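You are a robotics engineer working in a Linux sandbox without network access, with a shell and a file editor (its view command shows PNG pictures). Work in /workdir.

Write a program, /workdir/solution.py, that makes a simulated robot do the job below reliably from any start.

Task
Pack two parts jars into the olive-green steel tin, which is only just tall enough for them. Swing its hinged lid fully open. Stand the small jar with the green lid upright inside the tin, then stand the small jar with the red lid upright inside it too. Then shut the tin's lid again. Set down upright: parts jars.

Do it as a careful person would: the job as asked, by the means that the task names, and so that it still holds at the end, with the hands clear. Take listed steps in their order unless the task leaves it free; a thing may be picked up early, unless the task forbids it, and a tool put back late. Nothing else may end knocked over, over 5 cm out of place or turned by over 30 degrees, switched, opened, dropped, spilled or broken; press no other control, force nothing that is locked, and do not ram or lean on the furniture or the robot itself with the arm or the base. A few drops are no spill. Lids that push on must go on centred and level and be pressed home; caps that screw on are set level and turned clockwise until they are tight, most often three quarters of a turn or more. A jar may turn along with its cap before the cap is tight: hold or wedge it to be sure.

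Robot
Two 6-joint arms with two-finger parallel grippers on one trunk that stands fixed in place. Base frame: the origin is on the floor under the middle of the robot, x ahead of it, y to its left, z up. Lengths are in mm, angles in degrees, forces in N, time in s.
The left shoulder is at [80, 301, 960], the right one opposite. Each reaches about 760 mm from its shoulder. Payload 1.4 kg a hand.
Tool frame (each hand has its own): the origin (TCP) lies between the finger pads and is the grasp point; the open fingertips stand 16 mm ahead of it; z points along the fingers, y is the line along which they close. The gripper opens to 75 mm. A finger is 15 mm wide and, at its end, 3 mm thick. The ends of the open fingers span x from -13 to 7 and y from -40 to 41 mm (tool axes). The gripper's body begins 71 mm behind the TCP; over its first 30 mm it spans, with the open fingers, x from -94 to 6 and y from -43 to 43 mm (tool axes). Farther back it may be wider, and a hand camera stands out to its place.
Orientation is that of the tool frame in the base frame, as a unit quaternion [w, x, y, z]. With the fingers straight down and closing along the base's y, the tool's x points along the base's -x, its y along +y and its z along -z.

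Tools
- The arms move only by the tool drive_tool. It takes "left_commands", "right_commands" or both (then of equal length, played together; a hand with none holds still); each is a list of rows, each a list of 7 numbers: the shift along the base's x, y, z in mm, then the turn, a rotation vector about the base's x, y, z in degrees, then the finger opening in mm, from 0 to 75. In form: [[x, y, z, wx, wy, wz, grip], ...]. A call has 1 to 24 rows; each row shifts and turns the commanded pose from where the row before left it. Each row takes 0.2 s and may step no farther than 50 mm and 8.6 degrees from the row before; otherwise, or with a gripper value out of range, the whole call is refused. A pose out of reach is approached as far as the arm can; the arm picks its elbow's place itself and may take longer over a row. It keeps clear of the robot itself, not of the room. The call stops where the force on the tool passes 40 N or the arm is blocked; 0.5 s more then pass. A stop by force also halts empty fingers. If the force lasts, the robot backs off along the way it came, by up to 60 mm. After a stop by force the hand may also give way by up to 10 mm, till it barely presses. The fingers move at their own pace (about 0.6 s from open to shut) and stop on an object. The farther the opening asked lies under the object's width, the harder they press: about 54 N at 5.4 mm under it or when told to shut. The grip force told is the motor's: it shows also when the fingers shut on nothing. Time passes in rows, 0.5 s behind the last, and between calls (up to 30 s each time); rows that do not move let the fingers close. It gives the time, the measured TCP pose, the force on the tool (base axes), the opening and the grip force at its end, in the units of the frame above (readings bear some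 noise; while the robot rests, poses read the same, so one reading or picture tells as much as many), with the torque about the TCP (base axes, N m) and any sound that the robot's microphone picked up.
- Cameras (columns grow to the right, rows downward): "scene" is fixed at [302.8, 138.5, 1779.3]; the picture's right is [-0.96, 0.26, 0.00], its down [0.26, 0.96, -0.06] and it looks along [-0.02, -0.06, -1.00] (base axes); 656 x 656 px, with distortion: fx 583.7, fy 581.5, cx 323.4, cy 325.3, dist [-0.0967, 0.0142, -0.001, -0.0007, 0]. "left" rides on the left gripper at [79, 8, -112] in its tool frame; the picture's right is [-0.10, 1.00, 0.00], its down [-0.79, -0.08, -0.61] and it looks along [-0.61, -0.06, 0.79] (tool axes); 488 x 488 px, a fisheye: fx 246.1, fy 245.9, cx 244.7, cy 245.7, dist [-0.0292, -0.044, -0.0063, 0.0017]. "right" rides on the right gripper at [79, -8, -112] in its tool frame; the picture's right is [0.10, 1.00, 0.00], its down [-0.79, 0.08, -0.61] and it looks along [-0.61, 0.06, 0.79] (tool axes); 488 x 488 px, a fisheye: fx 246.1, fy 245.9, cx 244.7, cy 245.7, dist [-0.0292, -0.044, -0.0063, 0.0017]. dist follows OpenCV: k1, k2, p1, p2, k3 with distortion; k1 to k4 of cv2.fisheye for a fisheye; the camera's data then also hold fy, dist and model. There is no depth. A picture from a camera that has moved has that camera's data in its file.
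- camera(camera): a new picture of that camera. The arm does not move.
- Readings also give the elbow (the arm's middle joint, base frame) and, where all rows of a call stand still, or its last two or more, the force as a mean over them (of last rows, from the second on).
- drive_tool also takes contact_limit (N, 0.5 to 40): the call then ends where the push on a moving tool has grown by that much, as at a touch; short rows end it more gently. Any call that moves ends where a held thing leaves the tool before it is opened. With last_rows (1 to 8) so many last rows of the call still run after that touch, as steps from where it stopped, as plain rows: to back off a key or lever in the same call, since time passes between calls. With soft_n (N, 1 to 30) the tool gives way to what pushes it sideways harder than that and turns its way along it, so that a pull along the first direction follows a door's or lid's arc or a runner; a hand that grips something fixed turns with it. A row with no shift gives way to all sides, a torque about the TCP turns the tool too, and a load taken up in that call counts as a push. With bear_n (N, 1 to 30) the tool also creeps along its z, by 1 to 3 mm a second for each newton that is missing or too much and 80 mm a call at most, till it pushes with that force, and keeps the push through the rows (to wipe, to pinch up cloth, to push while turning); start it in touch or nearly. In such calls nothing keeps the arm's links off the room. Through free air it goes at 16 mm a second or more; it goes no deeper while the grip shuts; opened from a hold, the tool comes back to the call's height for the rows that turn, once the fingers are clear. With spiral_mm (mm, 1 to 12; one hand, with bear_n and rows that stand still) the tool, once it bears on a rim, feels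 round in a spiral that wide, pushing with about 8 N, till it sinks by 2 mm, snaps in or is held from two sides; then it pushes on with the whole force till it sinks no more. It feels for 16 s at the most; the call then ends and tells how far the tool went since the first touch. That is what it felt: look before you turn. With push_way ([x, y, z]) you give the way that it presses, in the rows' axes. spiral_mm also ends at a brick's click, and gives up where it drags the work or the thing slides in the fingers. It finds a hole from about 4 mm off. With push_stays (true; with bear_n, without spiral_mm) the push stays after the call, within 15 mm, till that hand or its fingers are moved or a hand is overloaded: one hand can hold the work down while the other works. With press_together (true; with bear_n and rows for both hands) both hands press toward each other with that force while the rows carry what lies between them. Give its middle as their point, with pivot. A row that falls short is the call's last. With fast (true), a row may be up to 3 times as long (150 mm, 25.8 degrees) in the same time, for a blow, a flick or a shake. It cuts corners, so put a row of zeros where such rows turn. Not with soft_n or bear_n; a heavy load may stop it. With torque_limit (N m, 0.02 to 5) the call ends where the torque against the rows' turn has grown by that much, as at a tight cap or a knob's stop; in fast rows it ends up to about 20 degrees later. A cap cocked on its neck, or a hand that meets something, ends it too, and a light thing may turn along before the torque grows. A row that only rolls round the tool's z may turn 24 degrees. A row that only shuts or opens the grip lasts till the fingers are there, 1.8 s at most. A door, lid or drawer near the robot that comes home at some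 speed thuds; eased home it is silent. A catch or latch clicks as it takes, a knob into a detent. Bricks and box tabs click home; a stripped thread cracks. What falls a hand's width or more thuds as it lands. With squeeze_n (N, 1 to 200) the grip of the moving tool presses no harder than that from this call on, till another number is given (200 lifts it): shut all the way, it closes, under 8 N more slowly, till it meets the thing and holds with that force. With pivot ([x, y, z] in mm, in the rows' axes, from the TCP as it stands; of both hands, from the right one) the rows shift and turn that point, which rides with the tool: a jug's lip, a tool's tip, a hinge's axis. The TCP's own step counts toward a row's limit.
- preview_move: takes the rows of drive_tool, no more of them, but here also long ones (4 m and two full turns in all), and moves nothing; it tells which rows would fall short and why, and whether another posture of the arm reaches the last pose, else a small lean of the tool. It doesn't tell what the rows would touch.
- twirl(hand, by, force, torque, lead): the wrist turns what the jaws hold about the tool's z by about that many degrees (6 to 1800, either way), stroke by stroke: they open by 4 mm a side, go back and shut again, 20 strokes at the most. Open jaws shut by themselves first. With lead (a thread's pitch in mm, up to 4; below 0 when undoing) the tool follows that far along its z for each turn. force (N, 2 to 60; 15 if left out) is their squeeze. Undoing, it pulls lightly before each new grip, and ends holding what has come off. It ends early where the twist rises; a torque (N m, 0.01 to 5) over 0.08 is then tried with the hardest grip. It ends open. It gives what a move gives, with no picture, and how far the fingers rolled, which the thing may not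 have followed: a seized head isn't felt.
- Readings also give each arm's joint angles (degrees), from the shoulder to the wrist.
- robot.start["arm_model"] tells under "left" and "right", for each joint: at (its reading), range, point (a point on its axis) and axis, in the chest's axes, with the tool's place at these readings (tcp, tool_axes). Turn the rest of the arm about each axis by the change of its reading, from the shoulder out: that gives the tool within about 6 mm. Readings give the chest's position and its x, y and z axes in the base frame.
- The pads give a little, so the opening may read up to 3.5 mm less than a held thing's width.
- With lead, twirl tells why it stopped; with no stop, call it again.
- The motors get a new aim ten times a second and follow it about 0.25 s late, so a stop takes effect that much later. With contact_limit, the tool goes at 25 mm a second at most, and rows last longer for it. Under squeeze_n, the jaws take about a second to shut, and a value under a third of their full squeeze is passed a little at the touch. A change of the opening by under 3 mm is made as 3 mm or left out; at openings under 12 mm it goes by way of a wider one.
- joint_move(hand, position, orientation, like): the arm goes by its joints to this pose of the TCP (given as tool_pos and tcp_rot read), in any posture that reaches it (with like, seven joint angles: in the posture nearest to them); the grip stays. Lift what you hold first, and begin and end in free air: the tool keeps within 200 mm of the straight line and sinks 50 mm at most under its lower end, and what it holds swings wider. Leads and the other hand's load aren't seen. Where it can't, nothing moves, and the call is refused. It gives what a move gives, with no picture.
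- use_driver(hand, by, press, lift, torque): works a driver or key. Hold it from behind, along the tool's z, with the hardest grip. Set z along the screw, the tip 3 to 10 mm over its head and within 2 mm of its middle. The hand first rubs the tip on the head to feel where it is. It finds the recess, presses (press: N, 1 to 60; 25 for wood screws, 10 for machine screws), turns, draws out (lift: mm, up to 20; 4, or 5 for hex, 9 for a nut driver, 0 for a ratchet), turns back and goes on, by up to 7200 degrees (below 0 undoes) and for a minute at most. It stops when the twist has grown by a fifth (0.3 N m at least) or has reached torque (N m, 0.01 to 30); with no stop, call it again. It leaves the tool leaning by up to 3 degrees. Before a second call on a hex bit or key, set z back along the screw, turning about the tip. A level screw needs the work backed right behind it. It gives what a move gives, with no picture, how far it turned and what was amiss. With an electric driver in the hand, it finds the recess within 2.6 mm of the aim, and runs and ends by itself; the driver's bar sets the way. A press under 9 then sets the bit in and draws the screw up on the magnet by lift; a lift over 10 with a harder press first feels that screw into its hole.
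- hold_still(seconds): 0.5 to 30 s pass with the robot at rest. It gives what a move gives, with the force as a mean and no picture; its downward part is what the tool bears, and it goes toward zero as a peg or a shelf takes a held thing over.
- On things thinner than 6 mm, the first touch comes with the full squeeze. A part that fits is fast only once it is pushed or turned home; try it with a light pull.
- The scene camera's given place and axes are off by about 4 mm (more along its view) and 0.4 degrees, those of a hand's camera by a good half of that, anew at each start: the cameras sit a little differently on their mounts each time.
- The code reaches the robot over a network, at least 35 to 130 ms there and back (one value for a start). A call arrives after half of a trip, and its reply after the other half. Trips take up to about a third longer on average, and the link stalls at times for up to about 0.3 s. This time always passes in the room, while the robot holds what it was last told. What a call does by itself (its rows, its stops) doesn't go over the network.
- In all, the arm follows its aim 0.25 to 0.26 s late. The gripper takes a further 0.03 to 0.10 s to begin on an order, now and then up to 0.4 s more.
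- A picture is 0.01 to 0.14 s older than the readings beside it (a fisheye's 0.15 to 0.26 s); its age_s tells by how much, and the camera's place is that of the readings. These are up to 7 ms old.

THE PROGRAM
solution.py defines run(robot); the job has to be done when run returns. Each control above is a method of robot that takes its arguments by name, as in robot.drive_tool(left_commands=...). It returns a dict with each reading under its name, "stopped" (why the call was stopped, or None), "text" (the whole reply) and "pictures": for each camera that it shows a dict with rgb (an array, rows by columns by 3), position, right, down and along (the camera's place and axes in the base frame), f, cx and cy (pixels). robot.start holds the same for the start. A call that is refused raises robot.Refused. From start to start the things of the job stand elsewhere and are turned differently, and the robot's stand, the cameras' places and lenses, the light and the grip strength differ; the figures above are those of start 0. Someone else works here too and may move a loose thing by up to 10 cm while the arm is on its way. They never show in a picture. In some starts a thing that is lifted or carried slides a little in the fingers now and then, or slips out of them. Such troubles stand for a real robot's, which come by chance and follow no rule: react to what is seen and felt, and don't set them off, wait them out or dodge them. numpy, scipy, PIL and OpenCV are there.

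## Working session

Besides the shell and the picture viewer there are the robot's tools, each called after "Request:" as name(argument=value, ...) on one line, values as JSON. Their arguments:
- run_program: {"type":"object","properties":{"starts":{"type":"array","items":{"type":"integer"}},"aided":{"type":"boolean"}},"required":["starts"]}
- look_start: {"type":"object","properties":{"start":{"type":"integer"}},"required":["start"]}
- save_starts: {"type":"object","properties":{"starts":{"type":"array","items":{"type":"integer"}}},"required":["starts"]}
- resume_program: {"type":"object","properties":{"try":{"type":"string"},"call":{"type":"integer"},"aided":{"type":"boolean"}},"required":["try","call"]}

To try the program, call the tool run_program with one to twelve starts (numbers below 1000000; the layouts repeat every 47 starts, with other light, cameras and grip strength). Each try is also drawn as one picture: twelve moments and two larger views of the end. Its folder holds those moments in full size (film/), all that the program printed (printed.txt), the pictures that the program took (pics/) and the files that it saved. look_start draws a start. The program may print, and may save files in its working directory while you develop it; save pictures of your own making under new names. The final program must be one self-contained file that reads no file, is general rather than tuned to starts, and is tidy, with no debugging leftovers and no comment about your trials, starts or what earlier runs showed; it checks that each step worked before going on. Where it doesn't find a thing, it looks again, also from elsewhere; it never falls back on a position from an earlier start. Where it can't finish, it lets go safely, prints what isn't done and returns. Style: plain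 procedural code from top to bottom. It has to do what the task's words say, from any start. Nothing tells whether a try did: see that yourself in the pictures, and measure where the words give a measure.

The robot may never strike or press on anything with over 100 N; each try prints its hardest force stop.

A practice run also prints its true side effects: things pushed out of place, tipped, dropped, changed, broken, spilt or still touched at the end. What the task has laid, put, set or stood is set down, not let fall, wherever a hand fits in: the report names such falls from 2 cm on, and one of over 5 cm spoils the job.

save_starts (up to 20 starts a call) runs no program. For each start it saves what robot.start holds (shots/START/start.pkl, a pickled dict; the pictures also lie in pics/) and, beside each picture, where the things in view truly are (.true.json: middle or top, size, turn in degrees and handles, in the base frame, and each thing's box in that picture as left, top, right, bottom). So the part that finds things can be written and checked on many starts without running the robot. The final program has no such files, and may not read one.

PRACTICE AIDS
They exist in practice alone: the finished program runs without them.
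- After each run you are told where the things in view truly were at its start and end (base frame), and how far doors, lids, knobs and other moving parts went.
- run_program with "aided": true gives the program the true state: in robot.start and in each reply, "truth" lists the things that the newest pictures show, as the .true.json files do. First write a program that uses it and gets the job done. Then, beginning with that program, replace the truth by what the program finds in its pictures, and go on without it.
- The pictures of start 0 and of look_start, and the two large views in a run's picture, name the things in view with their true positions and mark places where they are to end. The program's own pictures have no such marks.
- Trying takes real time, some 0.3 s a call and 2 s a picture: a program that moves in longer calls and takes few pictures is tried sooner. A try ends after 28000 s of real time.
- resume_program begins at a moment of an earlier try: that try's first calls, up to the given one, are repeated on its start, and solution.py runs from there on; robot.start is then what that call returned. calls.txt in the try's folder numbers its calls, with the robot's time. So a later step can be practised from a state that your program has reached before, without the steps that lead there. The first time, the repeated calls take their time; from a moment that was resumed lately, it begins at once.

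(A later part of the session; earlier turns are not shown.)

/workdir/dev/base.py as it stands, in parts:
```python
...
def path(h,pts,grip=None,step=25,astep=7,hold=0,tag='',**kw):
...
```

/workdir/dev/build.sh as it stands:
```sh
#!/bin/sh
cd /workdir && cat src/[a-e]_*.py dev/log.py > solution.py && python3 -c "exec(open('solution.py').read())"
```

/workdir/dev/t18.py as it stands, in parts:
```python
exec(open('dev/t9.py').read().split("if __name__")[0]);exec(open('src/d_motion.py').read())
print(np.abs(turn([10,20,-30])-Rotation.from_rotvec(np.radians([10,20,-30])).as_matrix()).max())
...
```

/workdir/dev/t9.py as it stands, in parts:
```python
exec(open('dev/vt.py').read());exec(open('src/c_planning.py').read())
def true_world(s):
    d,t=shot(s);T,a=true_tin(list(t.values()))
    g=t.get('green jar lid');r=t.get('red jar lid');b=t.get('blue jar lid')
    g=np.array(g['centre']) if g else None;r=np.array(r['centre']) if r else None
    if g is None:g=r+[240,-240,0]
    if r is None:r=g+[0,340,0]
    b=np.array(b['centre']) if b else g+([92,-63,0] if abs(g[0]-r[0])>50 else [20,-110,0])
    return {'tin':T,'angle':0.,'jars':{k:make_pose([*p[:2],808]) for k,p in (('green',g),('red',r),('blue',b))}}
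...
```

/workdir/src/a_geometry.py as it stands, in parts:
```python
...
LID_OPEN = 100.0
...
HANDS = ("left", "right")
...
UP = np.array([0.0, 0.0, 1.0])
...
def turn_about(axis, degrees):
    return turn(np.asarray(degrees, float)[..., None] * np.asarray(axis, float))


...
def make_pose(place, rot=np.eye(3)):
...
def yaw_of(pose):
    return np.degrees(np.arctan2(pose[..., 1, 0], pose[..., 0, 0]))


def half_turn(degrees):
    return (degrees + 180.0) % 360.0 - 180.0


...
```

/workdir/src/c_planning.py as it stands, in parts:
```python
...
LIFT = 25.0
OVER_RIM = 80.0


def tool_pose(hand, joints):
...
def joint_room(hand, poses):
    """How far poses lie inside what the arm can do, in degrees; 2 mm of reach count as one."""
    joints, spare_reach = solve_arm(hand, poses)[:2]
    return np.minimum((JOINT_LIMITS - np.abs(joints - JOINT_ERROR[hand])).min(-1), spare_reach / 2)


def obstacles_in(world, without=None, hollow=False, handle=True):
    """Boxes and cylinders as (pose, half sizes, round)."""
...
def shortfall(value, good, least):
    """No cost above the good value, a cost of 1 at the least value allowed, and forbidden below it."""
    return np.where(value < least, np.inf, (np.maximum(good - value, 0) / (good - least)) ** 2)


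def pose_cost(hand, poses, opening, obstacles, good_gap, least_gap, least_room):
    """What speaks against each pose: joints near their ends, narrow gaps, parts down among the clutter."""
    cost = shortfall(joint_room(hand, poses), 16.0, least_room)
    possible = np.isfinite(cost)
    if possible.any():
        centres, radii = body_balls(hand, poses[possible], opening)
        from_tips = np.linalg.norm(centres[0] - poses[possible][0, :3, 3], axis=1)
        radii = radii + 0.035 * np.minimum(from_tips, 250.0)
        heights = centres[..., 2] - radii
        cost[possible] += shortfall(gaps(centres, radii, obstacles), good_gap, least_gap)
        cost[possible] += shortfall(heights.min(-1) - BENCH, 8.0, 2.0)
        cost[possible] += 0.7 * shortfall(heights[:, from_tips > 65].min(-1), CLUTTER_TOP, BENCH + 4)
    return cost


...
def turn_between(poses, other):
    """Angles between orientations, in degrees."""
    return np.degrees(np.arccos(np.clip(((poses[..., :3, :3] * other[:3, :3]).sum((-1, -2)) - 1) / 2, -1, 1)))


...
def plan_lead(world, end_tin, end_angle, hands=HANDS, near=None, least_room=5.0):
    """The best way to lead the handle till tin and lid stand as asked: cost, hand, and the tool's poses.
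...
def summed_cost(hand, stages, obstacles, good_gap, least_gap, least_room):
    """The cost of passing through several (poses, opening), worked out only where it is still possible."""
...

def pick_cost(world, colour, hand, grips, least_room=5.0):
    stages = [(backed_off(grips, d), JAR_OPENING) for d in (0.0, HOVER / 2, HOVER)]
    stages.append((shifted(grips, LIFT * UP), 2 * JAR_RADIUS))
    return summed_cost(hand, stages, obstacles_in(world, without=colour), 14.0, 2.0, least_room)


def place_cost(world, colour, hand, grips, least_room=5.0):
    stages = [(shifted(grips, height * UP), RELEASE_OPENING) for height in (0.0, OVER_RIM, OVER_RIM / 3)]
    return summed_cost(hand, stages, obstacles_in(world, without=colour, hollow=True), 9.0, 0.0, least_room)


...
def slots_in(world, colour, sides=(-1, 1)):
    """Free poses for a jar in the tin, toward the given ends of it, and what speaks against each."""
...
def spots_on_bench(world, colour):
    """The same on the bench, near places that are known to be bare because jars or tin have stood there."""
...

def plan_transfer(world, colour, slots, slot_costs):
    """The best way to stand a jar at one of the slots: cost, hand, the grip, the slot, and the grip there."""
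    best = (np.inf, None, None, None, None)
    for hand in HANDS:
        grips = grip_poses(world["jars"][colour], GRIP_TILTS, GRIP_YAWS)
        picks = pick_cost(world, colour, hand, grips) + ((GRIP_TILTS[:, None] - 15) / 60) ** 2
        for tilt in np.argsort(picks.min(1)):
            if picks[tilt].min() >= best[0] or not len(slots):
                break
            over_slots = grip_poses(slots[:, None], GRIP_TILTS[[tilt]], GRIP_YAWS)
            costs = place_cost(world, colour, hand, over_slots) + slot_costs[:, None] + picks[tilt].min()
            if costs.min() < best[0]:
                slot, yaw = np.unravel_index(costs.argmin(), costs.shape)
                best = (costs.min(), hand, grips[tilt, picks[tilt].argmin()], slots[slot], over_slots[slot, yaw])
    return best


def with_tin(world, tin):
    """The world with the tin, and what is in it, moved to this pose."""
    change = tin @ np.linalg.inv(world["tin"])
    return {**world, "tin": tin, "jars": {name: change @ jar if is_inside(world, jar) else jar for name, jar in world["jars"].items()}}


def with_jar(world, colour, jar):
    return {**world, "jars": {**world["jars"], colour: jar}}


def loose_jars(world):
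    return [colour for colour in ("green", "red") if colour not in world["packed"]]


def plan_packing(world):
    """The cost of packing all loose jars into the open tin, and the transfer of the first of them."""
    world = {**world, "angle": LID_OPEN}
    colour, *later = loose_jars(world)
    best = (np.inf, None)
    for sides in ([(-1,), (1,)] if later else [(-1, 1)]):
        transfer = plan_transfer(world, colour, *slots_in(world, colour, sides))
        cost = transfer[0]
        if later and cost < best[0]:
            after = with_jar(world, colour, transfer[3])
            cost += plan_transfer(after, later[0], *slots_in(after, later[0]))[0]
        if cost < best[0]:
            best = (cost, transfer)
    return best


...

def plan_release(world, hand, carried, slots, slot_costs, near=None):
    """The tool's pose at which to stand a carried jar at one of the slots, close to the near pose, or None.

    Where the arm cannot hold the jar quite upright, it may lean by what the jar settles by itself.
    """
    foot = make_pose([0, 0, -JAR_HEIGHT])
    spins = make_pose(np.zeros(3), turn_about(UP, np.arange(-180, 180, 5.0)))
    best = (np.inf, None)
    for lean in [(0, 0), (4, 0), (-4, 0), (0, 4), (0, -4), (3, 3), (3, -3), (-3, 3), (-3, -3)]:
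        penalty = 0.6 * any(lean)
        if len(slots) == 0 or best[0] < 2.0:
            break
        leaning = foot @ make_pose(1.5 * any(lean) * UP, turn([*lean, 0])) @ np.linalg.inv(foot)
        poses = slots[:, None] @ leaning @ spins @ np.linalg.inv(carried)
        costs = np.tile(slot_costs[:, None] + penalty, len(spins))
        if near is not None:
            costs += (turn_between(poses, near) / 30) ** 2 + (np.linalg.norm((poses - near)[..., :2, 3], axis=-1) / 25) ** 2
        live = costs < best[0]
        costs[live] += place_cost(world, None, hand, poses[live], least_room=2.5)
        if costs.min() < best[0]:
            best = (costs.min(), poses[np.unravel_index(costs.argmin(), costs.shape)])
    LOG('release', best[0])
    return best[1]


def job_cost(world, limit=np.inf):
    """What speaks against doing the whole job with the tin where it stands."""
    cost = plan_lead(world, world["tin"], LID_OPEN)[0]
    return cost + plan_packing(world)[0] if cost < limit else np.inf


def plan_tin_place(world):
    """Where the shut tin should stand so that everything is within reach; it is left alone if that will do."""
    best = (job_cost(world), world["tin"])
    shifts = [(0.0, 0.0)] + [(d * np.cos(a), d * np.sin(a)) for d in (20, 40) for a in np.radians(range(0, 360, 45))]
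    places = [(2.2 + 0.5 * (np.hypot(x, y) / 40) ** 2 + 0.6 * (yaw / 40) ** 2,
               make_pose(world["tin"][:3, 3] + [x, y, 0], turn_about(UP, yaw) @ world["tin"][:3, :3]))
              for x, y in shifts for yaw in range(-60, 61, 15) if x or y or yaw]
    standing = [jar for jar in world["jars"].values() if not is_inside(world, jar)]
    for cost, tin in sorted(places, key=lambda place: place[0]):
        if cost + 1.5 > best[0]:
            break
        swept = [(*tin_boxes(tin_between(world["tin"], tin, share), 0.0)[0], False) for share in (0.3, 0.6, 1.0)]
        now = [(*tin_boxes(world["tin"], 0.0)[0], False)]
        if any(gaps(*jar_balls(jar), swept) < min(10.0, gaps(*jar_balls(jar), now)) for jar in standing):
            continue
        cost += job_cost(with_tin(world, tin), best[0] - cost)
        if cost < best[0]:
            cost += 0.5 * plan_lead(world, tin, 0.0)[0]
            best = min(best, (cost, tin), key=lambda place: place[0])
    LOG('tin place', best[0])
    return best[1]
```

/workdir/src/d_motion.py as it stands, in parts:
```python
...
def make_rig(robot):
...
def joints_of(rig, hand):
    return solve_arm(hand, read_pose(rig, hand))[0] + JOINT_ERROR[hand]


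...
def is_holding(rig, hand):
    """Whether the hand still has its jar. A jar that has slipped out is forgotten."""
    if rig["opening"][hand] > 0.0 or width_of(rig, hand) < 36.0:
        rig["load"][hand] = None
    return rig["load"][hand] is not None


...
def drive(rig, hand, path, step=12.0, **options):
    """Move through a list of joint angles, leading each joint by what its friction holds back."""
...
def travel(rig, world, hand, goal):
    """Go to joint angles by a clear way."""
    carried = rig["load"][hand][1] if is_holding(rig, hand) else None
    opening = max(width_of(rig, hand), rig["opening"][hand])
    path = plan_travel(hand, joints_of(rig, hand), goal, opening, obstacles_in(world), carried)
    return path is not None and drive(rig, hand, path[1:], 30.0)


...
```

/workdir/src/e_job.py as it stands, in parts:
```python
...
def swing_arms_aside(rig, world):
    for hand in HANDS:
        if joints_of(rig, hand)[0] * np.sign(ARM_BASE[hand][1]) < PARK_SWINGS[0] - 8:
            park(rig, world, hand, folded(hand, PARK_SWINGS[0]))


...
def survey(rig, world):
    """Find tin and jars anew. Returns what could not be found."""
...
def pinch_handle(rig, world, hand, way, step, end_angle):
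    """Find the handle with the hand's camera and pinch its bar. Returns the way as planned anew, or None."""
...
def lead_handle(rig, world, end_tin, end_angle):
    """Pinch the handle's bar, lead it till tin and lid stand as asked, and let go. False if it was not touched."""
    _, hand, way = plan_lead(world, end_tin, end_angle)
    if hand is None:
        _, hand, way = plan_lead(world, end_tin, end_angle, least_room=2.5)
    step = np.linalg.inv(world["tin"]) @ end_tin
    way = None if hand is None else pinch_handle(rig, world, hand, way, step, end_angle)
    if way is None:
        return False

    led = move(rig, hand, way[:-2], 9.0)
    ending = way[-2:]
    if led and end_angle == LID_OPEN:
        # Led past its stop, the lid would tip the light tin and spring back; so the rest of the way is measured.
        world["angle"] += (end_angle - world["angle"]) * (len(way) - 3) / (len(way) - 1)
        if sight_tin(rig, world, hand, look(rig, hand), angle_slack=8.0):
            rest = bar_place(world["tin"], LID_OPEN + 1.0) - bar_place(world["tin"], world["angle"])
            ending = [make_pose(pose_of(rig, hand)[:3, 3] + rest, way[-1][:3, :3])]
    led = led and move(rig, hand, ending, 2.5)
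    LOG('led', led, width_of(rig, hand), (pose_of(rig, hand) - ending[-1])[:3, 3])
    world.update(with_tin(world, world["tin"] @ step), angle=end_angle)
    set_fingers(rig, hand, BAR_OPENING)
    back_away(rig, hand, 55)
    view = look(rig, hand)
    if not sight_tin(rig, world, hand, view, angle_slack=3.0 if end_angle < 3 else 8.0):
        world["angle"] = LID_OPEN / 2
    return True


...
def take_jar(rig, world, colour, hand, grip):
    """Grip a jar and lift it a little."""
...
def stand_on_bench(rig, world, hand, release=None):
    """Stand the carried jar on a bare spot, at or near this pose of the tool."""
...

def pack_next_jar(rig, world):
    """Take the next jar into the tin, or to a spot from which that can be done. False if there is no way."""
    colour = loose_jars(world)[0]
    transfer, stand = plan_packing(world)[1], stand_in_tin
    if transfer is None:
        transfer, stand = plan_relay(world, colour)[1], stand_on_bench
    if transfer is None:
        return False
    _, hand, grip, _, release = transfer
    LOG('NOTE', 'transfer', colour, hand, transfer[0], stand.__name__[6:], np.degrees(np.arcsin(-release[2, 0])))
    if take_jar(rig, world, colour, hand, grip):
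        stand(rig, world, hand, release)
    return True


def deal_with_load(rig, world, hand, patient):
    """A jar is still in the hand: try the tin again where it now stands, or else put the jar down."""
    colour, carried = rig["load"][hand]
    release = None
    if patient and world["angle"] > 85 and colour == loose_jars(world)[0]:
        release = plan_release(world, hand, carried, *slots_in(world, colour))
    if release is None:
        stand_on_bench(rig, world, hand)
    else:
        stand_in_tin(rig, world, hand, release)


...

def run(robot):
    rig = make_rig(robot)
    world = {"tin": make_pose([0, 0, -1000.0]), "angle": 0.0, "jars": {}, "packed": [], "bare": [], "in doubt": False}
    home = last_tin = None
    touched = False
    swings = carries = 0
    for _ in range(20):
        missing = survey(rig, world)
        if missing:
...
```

```bash
cd /workdir; grep -n -B3 -A3 STOPPED runs/011_start70/log.txt | cut -c1-260; cat dev/snap.py dev/sh.py dev/brief.py
```

```text
73- 109.7 TRUTH lid=99.0 green=[299.0, -159.0, 804.0] yaw 169.0 red=[257.0, -112.0, 804.0] yaw -41.0
74- 109.7 survey () ([ 277.7 -136.8] 140.02 100.45) {green:[ 304.3 -157.7 808. ] red:[ 260.7 -110.8 808. ] blue:[ 284.5 -454.1 808. ]}
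75- 109.7 travel right 1.00 79.72 21.68 21.68 [[ 261. -424. 1019.] [ 235. -306. 1001.] [ 188. -227. 955.] [ 183. -220. 949.]]
76: 113.1 STOPPED None out of reach, approached as far as the arm can: row 11 (row 11: the arm would meet the robot's body; short by 9.0 mm and 2.0 degrees) right joints all
77- 113.1 travel right 1.00 33.51 33.51 79.75 [[ 194. -232. 962.] [ 238. -311. 1003.] [ 261. -426. 1018.] [ 260. -440. 1017.]]
78- 116.2 SNAP 17 scene call 66
79- 116.2 TRUTH lid=99.0 green=[299.0, -159.0, 804.0] yaw 169.0 red=[257.0, -112.0, 804.0] yaw -41.0
80- 116.2 survey () ([ 278.1 -136.8] 139.84 99.08) {green:[ 304.3 -157.7 808. ] red:[ 260.7 -110.8 808. ] blue:[ 284.5 -454.1 808. ]}
81- 116.2 travel right 1.00 79.73 26.14 26.14 [[ 259. -424. 1014.] [ 234. -306. 998.] [ 188. -227. 955.] [ 183. -220. 949.]]
82: 119.8 STOPPED None out of reach, approached as far as the arm can: row 11 (row 11: the arm would meet the robot's body; short by 5.0 mm and 1.0 degrees) right joints all
83- 119.8 travel right 1.00 28.39 28.39 79.75 [[ 189. -231. 957.] [ 234. -309. 1002.] [ 260. -425. 1018.] [ 260. -440. 1017.]]
84- 122.9 SNAP 18 scene call 69
85- 122.9 TRUTH lid=99.0 green=[299.0, -159.0, 804.0] yaw 169.0 red=[257.0, -112.0, 804.0] yaw -41.0
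exec(open('/workdir/dev/vt.py').read())
for _n in ('c_planning','d_motion'): exec(open(f'/workdir/src/{_n}.py').read())
def snap(run,n):
    d=pickle.load(open(f'/workdir/runs/{run}/snap{n:03d}.pkl','rb'))
    for h in HANDS: JOINT_ERROR[h]=d['err'][h]
    class R:
        def camera(self,camera): return {'pictures':{camera:d['pic']}}
    rig={'robot':R(),'reading':d['r']}
    return look(rig,d['cam']),d,rig
def things(d):
    t=d['truth'];t=t.get('things',t) if isinstance(t,dict) else t
    return t
def save(name,ims,h=None):
    h=h or max(i.shape[0] for i in ims)
    cv2.imwrite(name,np.hstack([cv2.resize(i,(int(i.shape[1]*h/i.shape[0]),h),interpolation=cv2.INTER_AREA) for i in ims])[...,::-1])
# sh.py RUN SIZE n n n ... : raw snaps side by side
import sys,pickle,cv2,numpy as np
run=sys.argv[1];sz=int(sys.argv[2]);ims=[]
for n in sys.argv[3:]:
    d=pickle.load(open(f'/workdir/runs/{run}/snap{int(n):03d}.pkl','rb'));i=cv2.resize(np.asarray(d['pic']['rgb']),(sz,sz),interpolation=cv2.INTER_AREA if sz<488 else cv2.INTER_CUBIC)
    cv2.putText(i,f"{n} {d['cam']}",(2,14),0,0.5,(255,255,0),1);ims.append(i)
c=min(len(ims),max(1,1500//sz))
while len(ims)%c: ims.append(ims[0]*0)
cv2.imwrite('/workdir/pics/a.png',np.vstack([np.hstack(ims[i:i+c]) for i in range(0,len(ims),c)])[...,::-1])
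# brief.py RUNDIR... : one line of events a run
import sys,re
for d in sys.argv[1:]:
    out=[];last={}
    for l in open(d+'/log.txt'):
        w=l.split();t=w[0];k=w[1]
        if k=='TRUTH':
            for n,v in re.findall(r'(steel|green|red)=\[([^\]]*)\]',l):
                p=[float(x) for x in v.split(',')]
                if n in last and max(abs(a-b) for a,b in zip(p,last[n]))>15 and (n=='steel' or (p[2]<803 and last[n][2]<803) or p[2]<795): out.append(f'<{n} {last[n]}->{p}>'.replace('.0',''))
                last[n]=p
            m=re.search(r'lid=([-0-9.]+)',l)
            if m and abs(float(m[1])-last.get('lid',0))>0.8: out.append('lid='+m[1]);last['lid']=float(m[1])
            m=re.search(r'tilt (\d+)',l)
            if m and int(m[1])>5: out.append('TILT'+m[1])
        elif k=='survey': out.append('S' if w[2]=='()' else 'S!'+l.split('survey')[1].split(')')[0])
        elif k=='SNAP' and w[3]=='scene': out.append('.')
        elif k in('pinch','led','grip','lowered'): out.append(k[:3]+('' if w[2]=='True' else '!!')+(w[3][:4] if k in('grip','lowered') else '')+'@'+t.split('.')[0])
        elif k=='locate_tin' and (float(w[2])<.75 or float(w[3])<.33): out.append(f'tin?{w[2]}/{w[3]}@{t}')
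        elif k=='locate_jar' and float(w[3])<.8: out.append(f'jar?{w[3]}@{t}')
        elif k in('STOPPED','HEARD','NOTE'): out.append('['+' '.join(w[1:])[:70]+']')
        elif k=='END': out.append(f'END {t} cpu {w[3]}')
    print(d.split('/')[-1],' '.join(out))
```

```bash
cd /workdir; cat > dev/t25.py <<'E'
exec(open('dev/t9.py').read().split("if __name__")[0])
def LOG(*a): pass
s=int(sys.argv[1]);w=true_world(s);w['packed']=[];w['bare']=[]
print(w['tin'][:2,3],yaw_of(w['tin']))
for dx,dy in((0,0),(-20,0),(-40,0),(20,0),(0,30),(0,-30),(-70,0)):
    row=[]
    for yaw in range(-90,91,15):
        T=make_pose(w['tin'][:3,3]+[dx,dy,0],turn_about(UP,yaw)@w['tin'][:3,:3]);v=with_tin(w,T)
        row.append(f"{plan_lead(v,T,100.)[0]:4.1f}/{plan_packing(v)[0]:4.1f}")
    print(f'{dx:4d}{dy:4d}',' '.join(row),flush=True)
E
time python3 dev/t25.py 2
```

```text
[573.7 -43.1] 76.66075109656286
   0   0  0.7/ 1.0  0.6/ 1.2  0.7/ 2.4  0.7/ 3.9  0.5/ inf  0.4/ inf  0.4/ 5.1  0.4/ 5.8  0.4/ 3.1  0.4/ inf  0.4/ inf  0.4/ 1.5  0.4/ 1.5
 -20   0  0.6/ 0.9  0.5/ 1.0  0.6/ 1.8  0.6/ inf  0.5/ inf  0.3/ inf  0.3/ inf  0.4/ 2.4  0.4/ 2.5  0.4/ inf  0.3/ inf  0.3/ 1.6  0.3/ 1.3
 -40   0  0.5/ 0.8  0.4/ 0.9  0.5/ 1.4  0.5/ inf  0.4/ inf  0.3/ inf  0.3/ 1.5  0.3/ 1.5  0.3/ 1.6  0.3/ 2.3  0.3/ 1.7  0.2/ 1.5  0.3/ 0.9
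  20   0  0.8/ 1.1  0.7/ 1.4  0.8/ 3.4  0.8/ 3.8  0.5/ inf  0.5/ inf  0.5/ inf  0.5/ inf  0.5/ inf  0.5/ inf  0.5/ inf  0.5/ 2.2  0.5/ 1.8
   0  30  0.6/ 1.1  0.5/ 1.0  0.6/ 1.5  0.6/ inf  0.5/ inf  0.4/ inf  0.5/ inf  0.5/ 4.5  0.5/ inf  0.5/ inf  0.5/ inf  0.5/ 2.1  0.5/ 1.1
   0 -30  0.7/ 1.0  0.7/ 1.6  0.8/ 3.3  0.6/ 3.2  0.4/ 3.3  0.3/ 4.0  0.3/ 3.9  0.4/ inf  0.4/ 3.6  0.4/ inf  0.4/ inf  0.3/ 3.4  0.4/ 3.6
 -70   0  0.4/ 0.7  0.3/ 0.7  0.3/ 0.9  0.4/ inf  0.4/ inf  0.3/ 1.4  0.2/ 1.2  0.3/ 0.8  0.2/ 1.0  0.3/ 1.4  0.2/ 0.9  0.2/ 0.8  0.2/ 0.9
real	0m42.481s
user	0m39.292s
sys	0m3.254s
```

```bash
cd /workdir; cat > dev/t26.py <<'E'
exec(open('dev/t9.py').read().split("if __name__")[0])
def LOG(*a): pass
for s in range(int(sys.argv[1]),40,2):
    w=true_world(s);w['packed']=[];w['bare']=[]
    row=[]
    for dx,dy,yaw in((0,0,0),(0,9,4),(0,9,-4),(0,-9,0),(9,0,0),(-9,0,0)):
        T=w['tin']@make_pose([dx,dy,0],turn_about(UP,yaw));v=with_tin(w,T)
        row.append(f"{plan_lead(v,T,100.)[0]:4.1f}/{plan_packing(v)[0]:4.1f}")
    print(f'{s:2d}',w['tin'][:2,3].round(),round(yaw_of(w['tin'])),' '.join(row),flush=True)
E
export OMP_NUM_THREADS=1 OPENBLAS_NUM_THREADS=1; (python3 dev/t26.py 0 > /tmp/a0 & python3 dev/t26.py 1 > /tmp/a1; wait); sort -n /tmp/a0 /tmp/a1
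```

```text
 0 [412. 153.] -175  0.4/ 1.2  0.4/ 1.5  0.4/ 1.8  0.4/ 1.1  0.4/ 1.2  0.4/ 1.3
 1 [550.  72.] -53  2.9/ 1.1  2.0/ 1.1  inf/ 1.1  2.2/ 1.1  3.5/ 1.1  2.5/ 1.1
 2 [574. -43.] 77  0.4/ 5.1  0.4/ inf  0.4/ inf  0.5/ inf  0.4/ inf  0.4/ 4.0
 3 [447. -25.] 51  0.4/ 0.8  0.4/ 1.0  0.4/ 1.0  0.3/ 0.7  0.4/ 0.8  0.4/ 0.7
 4 [499. -11.] -39  0.8/ 0.7  0.7/ 0.7  0.9/ 0.9  0.8/ 0.7  0.8/ 0.7  0.8/ 0.7
 5 [426.  22.] -78  inf/ 0.7  2.7/ 0.7  inf/ 0.7  inf/ 0.7  inf/ 0.8  inf/ 0.7
 6 [373. 129.] 39  0.5/ inf  0.6/ inf  0.3/ inf  0.5/ inf  0.4/ inf  0.6/ inf
 7 [533.  50.] -100  inf/ 1.8  inf/ 1.8  inf/ 2.1  inf/ 1.5  inf/ 2.2  inf/ 1.3
 8 [503. -42.] 106  0.2/ 1.0  0.3/ 0.8  0.2/ 0.6  0.2/ 1.1  0.2/ 0.9  0.2/ 0.9
 9 [484.  38.] 72  0.2/ 0.7  0.2/ 0.6  0.3/ 0.6  0.2/ 0.8  0.2/ 0.6  0.2/ 0.7
10 [501.  10.] -37  0.8/ 1.7  0.7/ 1.7  0.9/ 1.7  0.8/ 1.7  0.8/ 1.8  0.8/ 1.7
11 [461. -82.] 172  0.2/ 0.6  0.3/ 0.6  0.2/ 0.6  0.2/ 0.6  0.2/ 0.6  0.2/ 0.6
12 [530. -68.] -4  0.5/ 1.0  0.5/ 1.0  0.5/ 1.0  0.5/ 1.0  0.5/ 1.0  0.4/ 1.0
13 [450. 123.] -161  0.4/ 0.5  0.4/ 0.5  0.4/ 0.6  0.4/ 0.5  0.4/ 0.5  0.4/ 0.5
14 [460. -80.] 60  0.3/ 0.7  0.3/ 0.7  0.3/ 0.7  0.3/ 0.7  0.3/ 0.7  0.3/ 0.7
15 [341. 106.] -32  0.7/ 0.7  0.6/ 0.8  0.8/ 0.8  0.7/ 0.7  0.7/ 0.7  0.7/ 0.8
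16 [367.  69.] -112  1.1/ 3.5  1.2/ inf  1.1/ inf  1.1/ 2.4  1.1/ inf  1.1/ 3.1
17 [366. 130.] -117  0.9/ 0.5  1.0/ 0.5  0.9/ 0.5  0.9/ 0.5  0.9/ 0.5  0.9/ 0.5
18 [434.  11.] -151  0.5/ 0.7  0.6/ 0.8  0.5/ 0.7  0.5/ 0.7  0.5/ 0.7  0.5/ 0.7
19 [426.  -1.] 125  0.4/ 0.4  0.5/ 0.4  0.4/ 0.4  0.4/ 0.4  0.4/ 0.4  0.4/ 0.5
20 [491.  27.] -35  0.8/ 0.8  0.7/ 0.8  0.9/ 0.8  0.8/ 0.7  0.8/ 0.8  0.8/ 0.8
21 [441.   5.] -171  0.3/ 2.0  0.3/ 3.0  0.3/ 2.9  0.3/ 1.3  0.3/ 1.4  0.3/ 2.1
22 [537.   4.] -160  0.6/ 0.8  0.6/ 0.9  0.5/ 0.8  0.6/ 0.7  0.5/ 0.8  0.6/ 0.8
23 [ 281. -132.] 139  0.8/ 0.4  0.8/ 0.4  0.8/ 0.4  0.8/ 0.4  0.8/ 0.4  0.8/ 0.4
24 [445.   7.] -16  0.3/ 0.5  0.3/ 0.5  0.4/ 0.6  0.3/ 0.5  0.3/ 0.5  0.3/ 0.5
25 [587.  47.] 59  0.5/ inf  0.5/ inf  0.4/ inf  0.5/ inf  0.5/ inf  0.5/ inf
26 [403. -35.] 134  0.6/ 0.4  0.6/ 0.4  0.6/ 0.4  0.6/ 0.4  0.6/ 0.4  0.6/ 0.4
27 [ 603. -152.] 168  0.4/ 2.8  0.4/ inf  0.3/ inf  0.4/ 2.2  0.4/ 2.2  0.4/ 2.9
28 [515. -37.] 177  0.3/ 2.3  0.3/ 3.3  0.3/ 2.6  0.3/ 2.0  0.3/ 1.9  0.3/ 3.6
29 [505.  63.] 134  0.4/ 1.6  0.4/ 1.6  0.4/ 1.6  0.4/ 1.6  0.4/ 1.6  0.4/ 1.6
30 [455. -83.] 105  0.4/ 0.4  0.4/ 0.4  0.3/ 0.4  0.4/ 0.4  0.4/ 0.4  0.4/ 0.4
31 [ 530. -184.] -163  0.8/ 0.7  0.9/ 0.8  0.7/ 1.2  0.8/ 0.7  0.8/ 0.7  0.8/ 0.7
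32 [384.  57.] 44  0.7/ 1.5  0.7/ 2.8  0.6/ 2.9  0.7/ 1.0  0.7/ 1.6  0.7/ 1.1
33 [380.  71.] 3  0.3/ 0.5  0.3/ 0.5  0.3/ 0.6  0.3/ 0.5  0.3/ 0.5  0.3/ 0.5
34 [518.  82.] -84  inf/ 1.0  inf/ 1.1  inf/ 1.0  inf/ 0.8  inf/ 1.0  inf/ 1.1
35 [ 542. -102.] 143  0.2/ inf  0.2/ inf  0.2/ inf  0.2/ inf  0.2/ inf  0.2/ inf
36 [375. 170.] -22  0.7/ 0.8  0.7/ 0.8  0.8/ 0.7  0.7/ 1.4  0.7/ 0.8  0.7/ 0.9
37 [467. -17.] 179  0.3/ 1.2  0.3/ 1.2  0.2/ 1.3  0.2/ 1.2  0.3/ 1.2  0.3/ 1.3
38 [488.  92.] 52  0.3/ 0.5  0.5/ 0.5  0.2/ 0.5  0.3/ 0.5  0.3/ 0.6  0.4/ 0.5
39 [572. -32.] 58  0.4/ 1.0  0.4/ 1.0  0.4/ 0.9  0.4/ 1.1  0.4/ 1.1  0.4/ 0.9
```

```bash
cd /workdir; cp -r src src_v2; python3 - <<'E'
import re
p='src/c_planning.py';s=open(p).read()
s=s.replace('''OVER_RIM = 80.0
''','''OVER_RIM = 80.0
FAILED_POSES = {hand: [] for hand in HANDS}   # poses at which a step has failed are shunned from then on
''')
s=s.replace('''    """What speaks against each pose: joints near their ends, narrow gaps, parts down among the clutter."""
    cost = shortfall(joint_room(hand, poses), 16.0, least_room)
''','''    """What speaks against each pose: joints near their ends, narrow gaps, parts down among the clutter, past failures."""
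    cost = shortfall(joint_room(hand, poses), 16.0, least_room)
    for failed in FAILED_POSES[hand]:
        cost += 0.6 * np.maximum(1 - turn_between(poses, failed) / 30, 0) * (np.linalg.norm((poses - failed)[..., :3, 3], axis=-1) < 40)
''')
s=s.replace('''    return summed_cost(hand, stages, obstacles_in(world, without=colour), 14.0, 2.0, least_room)''','''    return summed_cost(hand, stages, obstacles_in(world, without=colour), 14.0, 2.0, least_room)''')
s=s.replace('''def plan_transfer(world, colour, slots, slot_costs):''','''def plan_transfer(world, colour, slots, slot_costs, least_room=5.0):''')
s=s.replace('''pick_cost(world, colour, hand, grips) + ((''','''pick_cost(world, colour, hand, grips, least_room) + ((''')
s=s.replace('''place_cost(world, colour, hand, over_slots) + slot''','''place_cost(world, colour, hand, over_slots, least_room) + slot''')
s=s.replace('''def pick_cost(world, colour, hand, grips, least_room=5.0):''','''def pick_cost(world, colour, hand, grips, least_room):''')
s=s.replace('''def place_cost(world, colour, hand, grips, least_room=5.0):''','''def place_cost(world, colour, hand, grips, least_room):''')
a=s.index('def plan_packing');b=s.index('def plan_release')
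s=s[:a]+'''def plan_packing(world, least_room=5.0):
    """The cost of packing all loose jars into the open tin, and the transfer of the first of them."""
    world = {**world, "angle": LID_OPEN}
    colour, *later = loose_jars(world)
    best = (np.inf, None)
    for sides in ([(-1,), (1,)] if later else [(-1, 1)]):
        transfer = plan_transfer(world, colour, *slots_in(world, colour, sides), least_room)
        cost = transfer[0]
        if later and cost < best[0]:
            after = with_jar(world, colour, transfer[3])
            cost += min(plan_transfer(after, later[0], *slots_in(after, later[0]), least_room)[0], NO_WAY)
        if cost < best[0]:
            best = (cost, transfer)
    return best


def plan_relay(world, colour):
    """The transfer of a jar to a spot on the bench from which it can be packed, or None."""
    spots, spot_costs = spots_on_bench(world, colour)
    best = (np.inf, None)
    for place in world["bare"]:
        near = np.linalg.norm(spots[:, :2, 3] - place, axis=1) < 20
        transfer = plan_transfer(world, colour, spots[near], spot_costs[near])
        if transfer[0] < best[0]:
            best = min(best, (transfer[0] + plan_packing(with_jar(world, colour, transfer[3]))[0], transfer), key=lambda plan: plan[0])
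    return best[1]


'''+s[b:]
s=s.replace('''OVER_RIM = 80.0
''','''OVER_RIM = 80.0
NO_WAY = 9.0                # the cost of a later step for which no way has been found
''',1)
a=s.index('def job_cost');b=s.index('def plan_tin_place')
s=s[:a]+'''def job_cost(world, limit=np.inf):
    """What speaks against doing the whole job with the tin about where it stands. Opening drags it a little."""
    total = 0.0
    for drag, yaw in ((0, 0), (9, 4), (9, -4)):
        near = with_tin(world, world["tin"] @ make_pose([0, drag, 0], turn_about(UP, yaw)))
        cost = plan_lead(near, near["tin"], LID_OPEN)[0]
        cost += plan_packing(near)[0] if cost < limit else np.inf
        if not drag and cost >= limit:
            return np.inf
        total += min(cost, NO_WAY) / 3 if drag else cost / 3
    return total


'''+s[b:]
s=s.replace('''for x, y in shifts for yaw in range(-60, 61, 15) if x or y or yaw]''','''for x, y in shifts for yaw in range(-90, 91, 15) if x or y or yaw]''')
s=s.replace('''places = [(2.2 + 0.5''','''places = [(2.0 + 0.5''')
open(p,'w').write(s)
E
cat > dev/t17.py <<'E'
exec(open('dev/t9.py').read().split("if __name__")[0])
def LOG(*a):
    global last;last=a
for s in map(int,sys.argv[1:]):
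    w=true_world(s);w['packed']=[];w['bare']=[];t0=time.time();c=job_cost(w)
    T=plan_tin_place(w);print(s,f'{c:.1f} -> {last[1]:.1f}',(T-w['tin'])[:2,3],round(half_turn(yaw_of(T)-yaw_of(w['tin']))),f'{time.time()-t0:.0f}s',f'job {job_cost({**w,"tin":T}):.1f}',flush=True)
E
export OMP_NUM_THREADS=1 OPENBLAS_NUM_THREADS=1; (python3 dev/t17.py 1 2 5 6 7 16 21 > /tmp/a0 & python3 dev/t17.py 25 27 28 32 34 35 > /tmp/a1; wait); sort -n /tmp/a0 /tmp/a1
```

```text
1 5.4 -> 4.2 [-14.1 -14.1] 30 36s job 1.6
2 7.8 -> 4.5 [-40.   0.] 0 60s job 1.7
5 inf -> 3.9 [-14.1  14.1] 15 17s job 1.6
6 9.3 -> 4.0 [20.  0.] -15 50s job 1.7
7 inf -> 4.5 [-20.   0.] -30 29s job 2.1
16 7.5 -> 4.5 [ 0. 40.] -30 68s job 1.6
21 2.9 -> 2.9 [0. 0.] 0 3s job 2.9
25 9.4 -> 4.6 [-40.   0.] 15 42s job 1.7
27 7.1 -> 3.9 [-28.3  28.3] 0 27s job 1.2
28 3.1 -> 3.1 [0. 0.] 0 2s job 3.1
32 3.1 -> 3.1 [0. 0.] 0 6s job 3.1
34 inf -> 4.8 [-20.   0.] -45 58s job 1.9
35 inf -> 3.8 [-20.   0.] -15 14s job 1.5
```

```bash
cd /workdir; python3 - <<'E'
p='src/e_job.py';s=open(p).read()
s=s.replace('''    way = None if hand is None else pinch_handle(rig, world, hand, way, step, end_angle)
    if way is None:
        return False
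''','''    if hand is None:
        return False
    first, way = way[0], pinch_handle(rig, world, hand, way, step, end_angle)
    if way is None:
        FAILED_POSES[hand].append(first)
        return False
''')
a=s.index('def pack_next_jar');b=s.index('def deal_with_load')
s=s[:a]+'''def pack_next_jar(rig, world):
    """Take the next jar into the tin, or to a spot from which that can be done. False if there is no way."""
    colour = loose_jars(world)[0]
    transfer, stand = plan_packing(world)[1] or plan_packing(world, 2.5)[1], stand_in_tin
    if transfer is None:
        transfer, stand = plan_relay(world, colour), stand_on_bench
    if transfer is None:
        return False
    _, hand, grip, _, release = transfer
    LOG('NOTE', 'transfer', colour, hand, transfer[0], stand.__name__[6:], np.degrees(np.arcsin(-release[2, 0])))
    if not take_jar(rig, world, colour, hand, grip):
        FAILED_POSES[hand].append(grip)
    elif not stand(rig, world, hand, release):
        FAILED_POSES[hand].append(release)
    return True


'''+s[b:]
a=s.index('def run(robot)')
s=s[:a]+'''def give_up(rig, world, reason):
    """Put down what is still held, draw the arms back, and say what is left to do."""
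    for hand in HANDS * 3:
        if is_holding(rig, hand):
            stand_on_bench(rig, world, hand)
    swing_arms_aside(rig, world)
    left = [f"the {colour} jar does not stand in the tin" for colour in loose_jars(world)]
    left += ["the lid is not shut"] if world["angle"] > 3.0 else []
    print(f"Not done, as {reason}: " + ", ".join(left or ["the tin is not back in its place"]) + ".")


def run(robot):
    rig = make_rig(robot)
    world = {"tin": make_pose([0, 0, -1000.0]), "angle": 0.0, "jars": {}, "packed": [], "bare": [], "in doubt": False}
    home = last_tin = None
    touched = False
    swings = carries = 0
    for _ in range(24):
        missing = survey(rig, world)
        loaded = [hand for hand in HANDS if is_holding(rig, hand)]
        if missing and not loaded:
            return give_up(rig, world, " and ".join(missing) + " could not be found")
        home = world["tin"] if home is None else home if touched else world["tin"] @ np.linalg.inv(last_tin) @ home
        last_tin, touched = world["tin"], False
        carries = carries + 1 if loaded else 0
        if loaded:
            deal_with_load(rig, world, loaded[0], carries < 3 and not missing)
        elif loose_jars(world) and world["angle"] < LID_OPEN - 3.5 - 3 * max(swings - 1, 0):
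            place = plan_tin_place(world) if world["angle"] < 5 else world["tin"]
            touched = lead_handle(rig, world, place, LID_OPEN if place is world["tin"] else 0.0)
            swings = swings + touched if world["angle"] > 80 else 0
        elif loose_jars(world):
            if not pack_next_jar(rig, world):
                if plan_tin_place({**world, "angle": 0.0}) is world["tin"]:
                    return give_up(rig, world, f"no hand can take the {loose_jars(world)[0]} jar into the tin")
                touched = lead_handle(rig, world, world["tin"], -1.0)
        elif world["angle"] > 3.0:
            touched = lead_handle(rig, world, world["tin"], -1.0)
        elif np.linalg.norm((world["tin"] - home)[:2, 3]) > 22 or turn_between(world["tin"], home) > 12:
            touched = lead_handle(rig, world, home, 0.0)
        else:
            print("Done: both jars stand in the tin and its lid is shut.")
            return
    give_up(rig, world, "too many steps have failed")
'''
open(p,'w').write(s)
p='src/d_motion.py';s=open(p).read()
s=s.replace('''    return path is not None and drive(rig, hand, path[1:], 30.0)
''','''    if path is None:
        return False
    return drive(rig, hand, path[1:], 30.0) or not rig["reading"]["stopped"] and np.abs(joints_of(rig, hand) - goal).max() < 5
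''')
open(p,'w').write(s)
E
sh dev/build.sh
```

```text
(no output)
```

Request:
run_program(starts=[25,27,28,29,30,31,32,34,35,36,37,38])

```text
start 25: the program ran to its end; ended at 387 s after 200 calls; force stops 0; side effects: none; picture: runs/012_start25/film.png
truly, at the start (base frame, mm): battery tin lid middle [592.0, 44.0, 814.0], turned to -0.0 degrees (shut 0.0, open 100.0); M5 parts jar middle [610.0, -162.0, 777.0], turned -90.0 degrees; M3 parts jar middle [610.0, 178.0, 777.0], turned -90.0 degrees; red jar lid middle [610.0, 178.0, 802.0], turned -90.0 degrees; green jar lid middle [610.0, -162.0, 802.0], turned -90.0 degrees; steel battery tin middle [587.0, 47.0, 781.0], turned 58.0 degrees
truly, at the end (base frame, mm): battery tin lid middle [589.0, 43.0, 814.0], turned to -0.0 degrees (shut 0.0, open 100.0); steel battery tin top [584.0, 46.0, 752.0], turned 58.0 degrees; blue jar lid middle [630.0, -272.0, 802.0], turned -90.0 degrees
truly, parts that move: battery tin lid turns from 0 (shut) to 100 (open) degrees: -0 at the start, -0 to 100 on the way, -0 at the end; radio throttle stick turns from -25 (shut) to 25 (open) degrees: -25 at the start, -25 to -25 on the way, -25 at the end; radio yaw gimbal turns from -25 (shut) to 25 (open) degrees: 0 at the start, 0 to 0 on the way, 0 at the end; radio power button slides from 0 (shut) to 2 (open) mm: -0 at the start, -0 to -0 on the way, -0 at the end; radio pitch stick turns from -25 (shut) to 25 (open) degrees: -0 at the start, -0 to -0 on the way, -0 at the end; radio roll gimbal turns from -25 (shut) to 25 (open) degrees: 0 at the start, 0 to 0 on the way, 0 at the end; red drone nose strap tab turns from 0 (shut) to 70 (open) degrees: -0 at the start, -0 to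 -0 on the way, -0 at the end; red drone nose battery strap slides from -3 (shut) to 3 (open) mm: -0 at the start, -0 to -0 on the way, -0 at the end
Done: both jars stand in the tin and its lid is shut.

start 27: the program ran to its end; ended at 272 s after 140 calls; force stops 0; side effects: none; picture: runs/012_start27/film.png
truly, at the start (base frame, mm): battery tin lid middle [604.0, -146.0, 814.0], turned to -0.0 degrees (shut 0.0, open 100.0); M5 parts jar middle [656.0, -288.0, 777.0], turned -45.0 degrees; M3 parts jar middle [416.0, -48.0, 777.0], turned -45.0 degrees; red jar lid middle [416.0, -48.0, 802.0], turned -45.0 degrees; parts dish middle [448.0, 238.0, 762.0], turned -45.0 degrees; circuit board middle [385.0, 286.0, 756.0], turned -53.0 degrees; radio throttle stick middle [536.0, 191.0, 811.0], turned to -25.0 degrees (shut -25.0, open 25.0); steel battery tin middle [603.0, -152.0, 781.0], turned 169.0 degrees; circuit board middle [332.0, 339.0, 756.0], turned -39.0 degrees; radio yaw gimbal middle [544.0, 199.0, 788.0], turned to 0.0 degrees (shut -25.0, open 25.0); radio power button middle [574.0, 164.0, 792.0], slid to -0.0 (shut 0.0, open 2.0); green jar lid middle [656.0, -288.0, 802.0], turned -45.0 degrees; radio controller middle [579.0, 169.0, 774.0], turned -45.0 degrees; radio pitch stick middle [610.0, 134.0, 814.0], turned to -0.0 degrees (shut -25.0, open 25.0); radio roll gimbal middle [610.0, 134.0, 788.0], turned to 0.0 degrees (shut -25.0, open 25.0)
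truly, at the end (base frame, mm): battery tin lid middle [596.0, -136.0, 814.0], turned to -0.0 degrees (shut 0.0, open 100.0); M3 parts jar middle [633.0, -130.0, 779.0], turned 10.0 degrees; soldering iron middle [348.0, 518.0, 790.0], turned 45.0 degrees; iron stand middle [339.0, 509.0, 775.0], turned -45.0 degrees; soldering station switch middle [340.0, 649.0, 833.0], turned to -20.0 degrees (shut -20.0, open 20.0); soldering iron cord middle [178.0, 541.0, 756.0]; circuit board middle [332.0, 339.0, 756.0], turned -39.0 degrees; solder wire tube middle [420.0, 431.0, 757.0], turned 25.0 degrees; circuit board middle [385.0, 286.0, 756.0], turned -53.0 degrees; nail brush middle [484.0, 392.0, 767.0], turned 35.0 degrees; brass wool middle [477.0, 527.0, 769.0], slid to -0.0 (shut 0.0, open 7.0); soldering station middle [339.0, 693.0, 785.0], turned -45.0 degrees; brass wool tip cleaner middle [477.0, 527.0, 761.0], turned -45.0 degrees; parts dish middle [448.0, 238.0, 762.0], turned -45.0 degrees; insulating tape middle [537.0, 325.0, 759.0], turned -45.0 degrees; radio throttle stick middle [536.0, 191.0, 811.0], turned to -25.0 degrees (shut -25.0, open 25.0)
truly, parts that move: battery tin lid turns from 0 (shut) to 100 (open) degrees: -0 at the start, -0 to 100 on the way, -0 at the end; radio throttle stick turns from -25 (shut) to 25 (open) degrees: -25 at the start, -25 to -25 on the way, -25 at the end; radio yaw gimbal turns from -25 (shut) to 25 (open) degrees: 0 at the start, 0 to 0 on the way, 0 at the end; radio power button slides from 0 (shut) to 2 (open) mm: -0 at the start, -0 to -0 on the way, -0 at the end; radio pitch stick turns from -25 (shut) to 25 (open) degrees: -0 at the start, -0 to -0 on the way, -0 at the end; radio roll gimbal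 turns from -25 (shut) to 25 (open) degrees: 0 at the start, 0 to 0 on the way, 0 at the end; soldering station switch turns from -20 (shut) to 20 (open) degrees: -20 at the start, -20 to -20 on the way, -20 at the end; brass wool slides from 0 (shut) to 7 (open) mm: -0 at the start, -0 to -0 on the way, -0 at the end
Done: both jars stand in the tin and its lid is shut.

start 28: the program ran to its end; ended at 175 s after 97 calls; force stops 0; side effects: none; picture: runs/012_start28/film.png
truly, at the start (base frame, mm): battery tin lid middle [516.0, -31.0, 814.0], turned to -0.0 degrees (shut 0.0, open 100.0); M5 parts jar middle [692.0, -100.0, 777.0], turned -45.0 degrees; M3 parts jar middle [451.0, 140.0, 777.0], turned -45.0 degrees; red jar lid middle [451.0, 140.0, 802.0], turned -45.0 degrees; circuit board middle [421.0, 322.0, 756.0], turned -53.0 degrees; parts dish middle [483.0, 274.0, 762.0], turned -45.0 degrees; radio throttle stick middle [571.0, 227.0, 811.0], turned to -25.0 degrees (shut -25.0, open 25.0); circuit board middle [368.0, 375.0, 756.0], turned -39.0 degrees; steel battery tin middle [515.0, -37.0, 781.0], turned 177.0 degrees; radio yaw gimbal middle [580.0, 235.0, 788.0], turned to 0.0 degrees (shut -25.0, open 25.0); radio arm switch middle [594.0, 266.0, 803.0], turned to -20.0 degrees (shut -20.0, open 20.0); radio power button middle [609.0, 200.0, 792.0], slid to -0.0 (shut 0.0, open 2.0); radio controller middle [614.0, 204.0, 774.0], turned -45.0 degrees; radio pitch stick middle [645.0, 170.0, 814.0], turned to -0.0 degrees (shut -25.0, open 25.0); radio roll gimbal middle [645.0, 170.0, 788.0], turned to 0.0 degrees (shut -25.0, open 25.0); solder wire tube middle [455.0, 466.0, 757.0], turned 25.0 degrees
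truly, at the end (base frame, mm): battery tin lid middle [515.0, -32.0, 814.0], turned to -0.0 degrees (shut 0.0, open 100.0); M5 parts jar middle [555.0, -27.0, 779.0], turned -110.0 degrees; steel battery tin top [515.0, -38.0, 752.0], turned 177.0 degrees; M3 parts jar middle [481.0, -36.0, 779.0], turned 55.0 degrees; circuit board middle [368.0, 375.0, 756.0], turned -39.0 degrees; circuit board middle [421.0, 322.0, 756.0], turned -53.0 degrees; parts dish middle [483.0, 274.0, 762.0], turned -45.0 degrees; insulating tape middle [573.0, 361.0, 759.0], turned -45.0 degrees; radio throttle stick middle [571.0, 227.0, 811.0], turned to -25.0 degrees (shut -25.0, open 25.0); radio arm switch middle [594.0, 266.0, 803.0], turned to -20.0 degrees (shut -20.0, open 20.0); radio yaw gimbal middle [580.0, 235.0, 788.0], turned to 0.0 degrees (shut -25.0, open 25.0)
truly, parts that move: battery tin lid turns from 0 (shut) to 100 (open) degrees: -0 at the start, -0 to 100 on the way, -0 at the end; radio throttle stick turns from -25 (shut) to 25 (open) degrees: -25 at the start, -25 to -25 on the way, -25 at the end; radio yaw gimbal turns from -25 (shut) to 25 (open) degrees: 0 at the start, 0 to 0 on the way, 0 at the end; radio arm switch turns from -20 (shut) to 20 (open) degrees: -20 at the start, -20 to -20 on the way, -20 at the end; radio power button slides from 0 (shut) to 2 (open) mm: -0 at the start, -0 to -0 on the way, -0 at the end; radio pitch stick turns from -25 (shut) to 25 (open) degrees: -0 at the start, -0 to -0 on the way, -0 at the end; radio roll gimbal turns from -25 (shut) to 25 (open) degrees: 0 at the start, 0 to 0 on the way, 0 at the end; soldering station switch turns from -20 (shut) to 20 (open) degrees: -20 at the start, -20 to -20 on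 the way, -20 at the end
Done: both jars stand in the tin and its lid is shut.

start 29: the program ran to its end; ended at 178 s after 97 calls; force stops 0; side effects: none; picture: runs/012_start29/film.png
truly, at the start (base frame, mm): battery tin lid middle [510.0, 67.0, 814.0], turned to -0.0 degrees (shut 0.0, open 100.0); M5 parts jar middle [543.0, -178.0, 777.0], turned -45.0 degrees; M3 parts jar middle [303.0, 62.0, 777.0], turned -45.0 degrees; soldering iron middle [348.0, 588.0, 790.0], turned 45.0 degrees; red jar lid middle [303.0, 62.0, 802.0], turned -45.0 degrees; circuit board middle [332.0, 410.0, 756.0], turned -39.0 degrees; iron stand middle [339.0, 580.0, 775.0], turned -45.0 degrees; solder wire tube middle [420.0, 501.0, 757.0], turned 25.0 degrees; soldering iron cord middle [178.0, 612.0, 756.0]; circuit board middle [385.0, 357.0, 756.0], turned -53.0 degrees; nail brush middle [484.0, 463.0, 767.0], turned 35.0 degrees; soldering temperature dial middle [307.0, 762.0, 828.0], turned to -125.0 degrees (shut -125.0, open 125.0); brass wool middle [477.0, 598.0, 769.0], slid to -0.0 (shut 0.0, open 7.0); parts dish middle [448.0, 309.0, 762.0], turned -45.0 degrees; brass wool tip cleaner middle [477.0, 598.0, 761.0], turned -45.0 degrees; green jar lid middle [543.0, -178.0, 802.0], turned -45.0 degrees
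truly, at the end (base frame, mm): battery tin lid middle [508.0, 65.0, 814.0], turned to -0.0 degrees (shut 0.0, open 100.0); steel battery tin top [504.0, 61.0, 752.0], turned 131.0 degrees; circuit board middle [332.0, 410.0, 756.0], turned -39.0 degrees; soldering iron middle [348.0, 588.0, 790.0], turned 45.0 degrees; circuit board middle [385.0, 357.0, 756.0], turned -53.0 degrees; solder wire tube middle [420.0, 501.0, 757.0], turned 25.0 degrees; iron stand middle [339.0, 580.0, 775.0], turned -45.0 degrees; soldering iron cord middle [178.0, 612.0, 756.0]; nail brush middle [484.0, 463.0, 767.0], turned 35.0 degrees; parts dish middle [448.0, 309.0, 762.0], turned -45.0 degrees; brass wool middle [477.0, 598.0, 769.0], slid to -0.0 (shut 0.0, open 7.0); brass wool tip cleaner middle [477.0, 598.0, 761.0], turned -45.0 degrees; insulating tape middle [537.0, 396.0, 759.0], turned -45.0 degrees; radio throttle stick middle [536.0, 262.0, 811.0], turned to -25.0 degrees (shut -25.0, open 25.0); radio arm switch middle [559.0, 302.0, 803.0], turned to -20.0 degrees (shut -20.0, open 20.0); radio yaw gimbal middle [544.0, 270.0, 788.0], turned to 0.0 degrees (shut -25.0, open 25.0)
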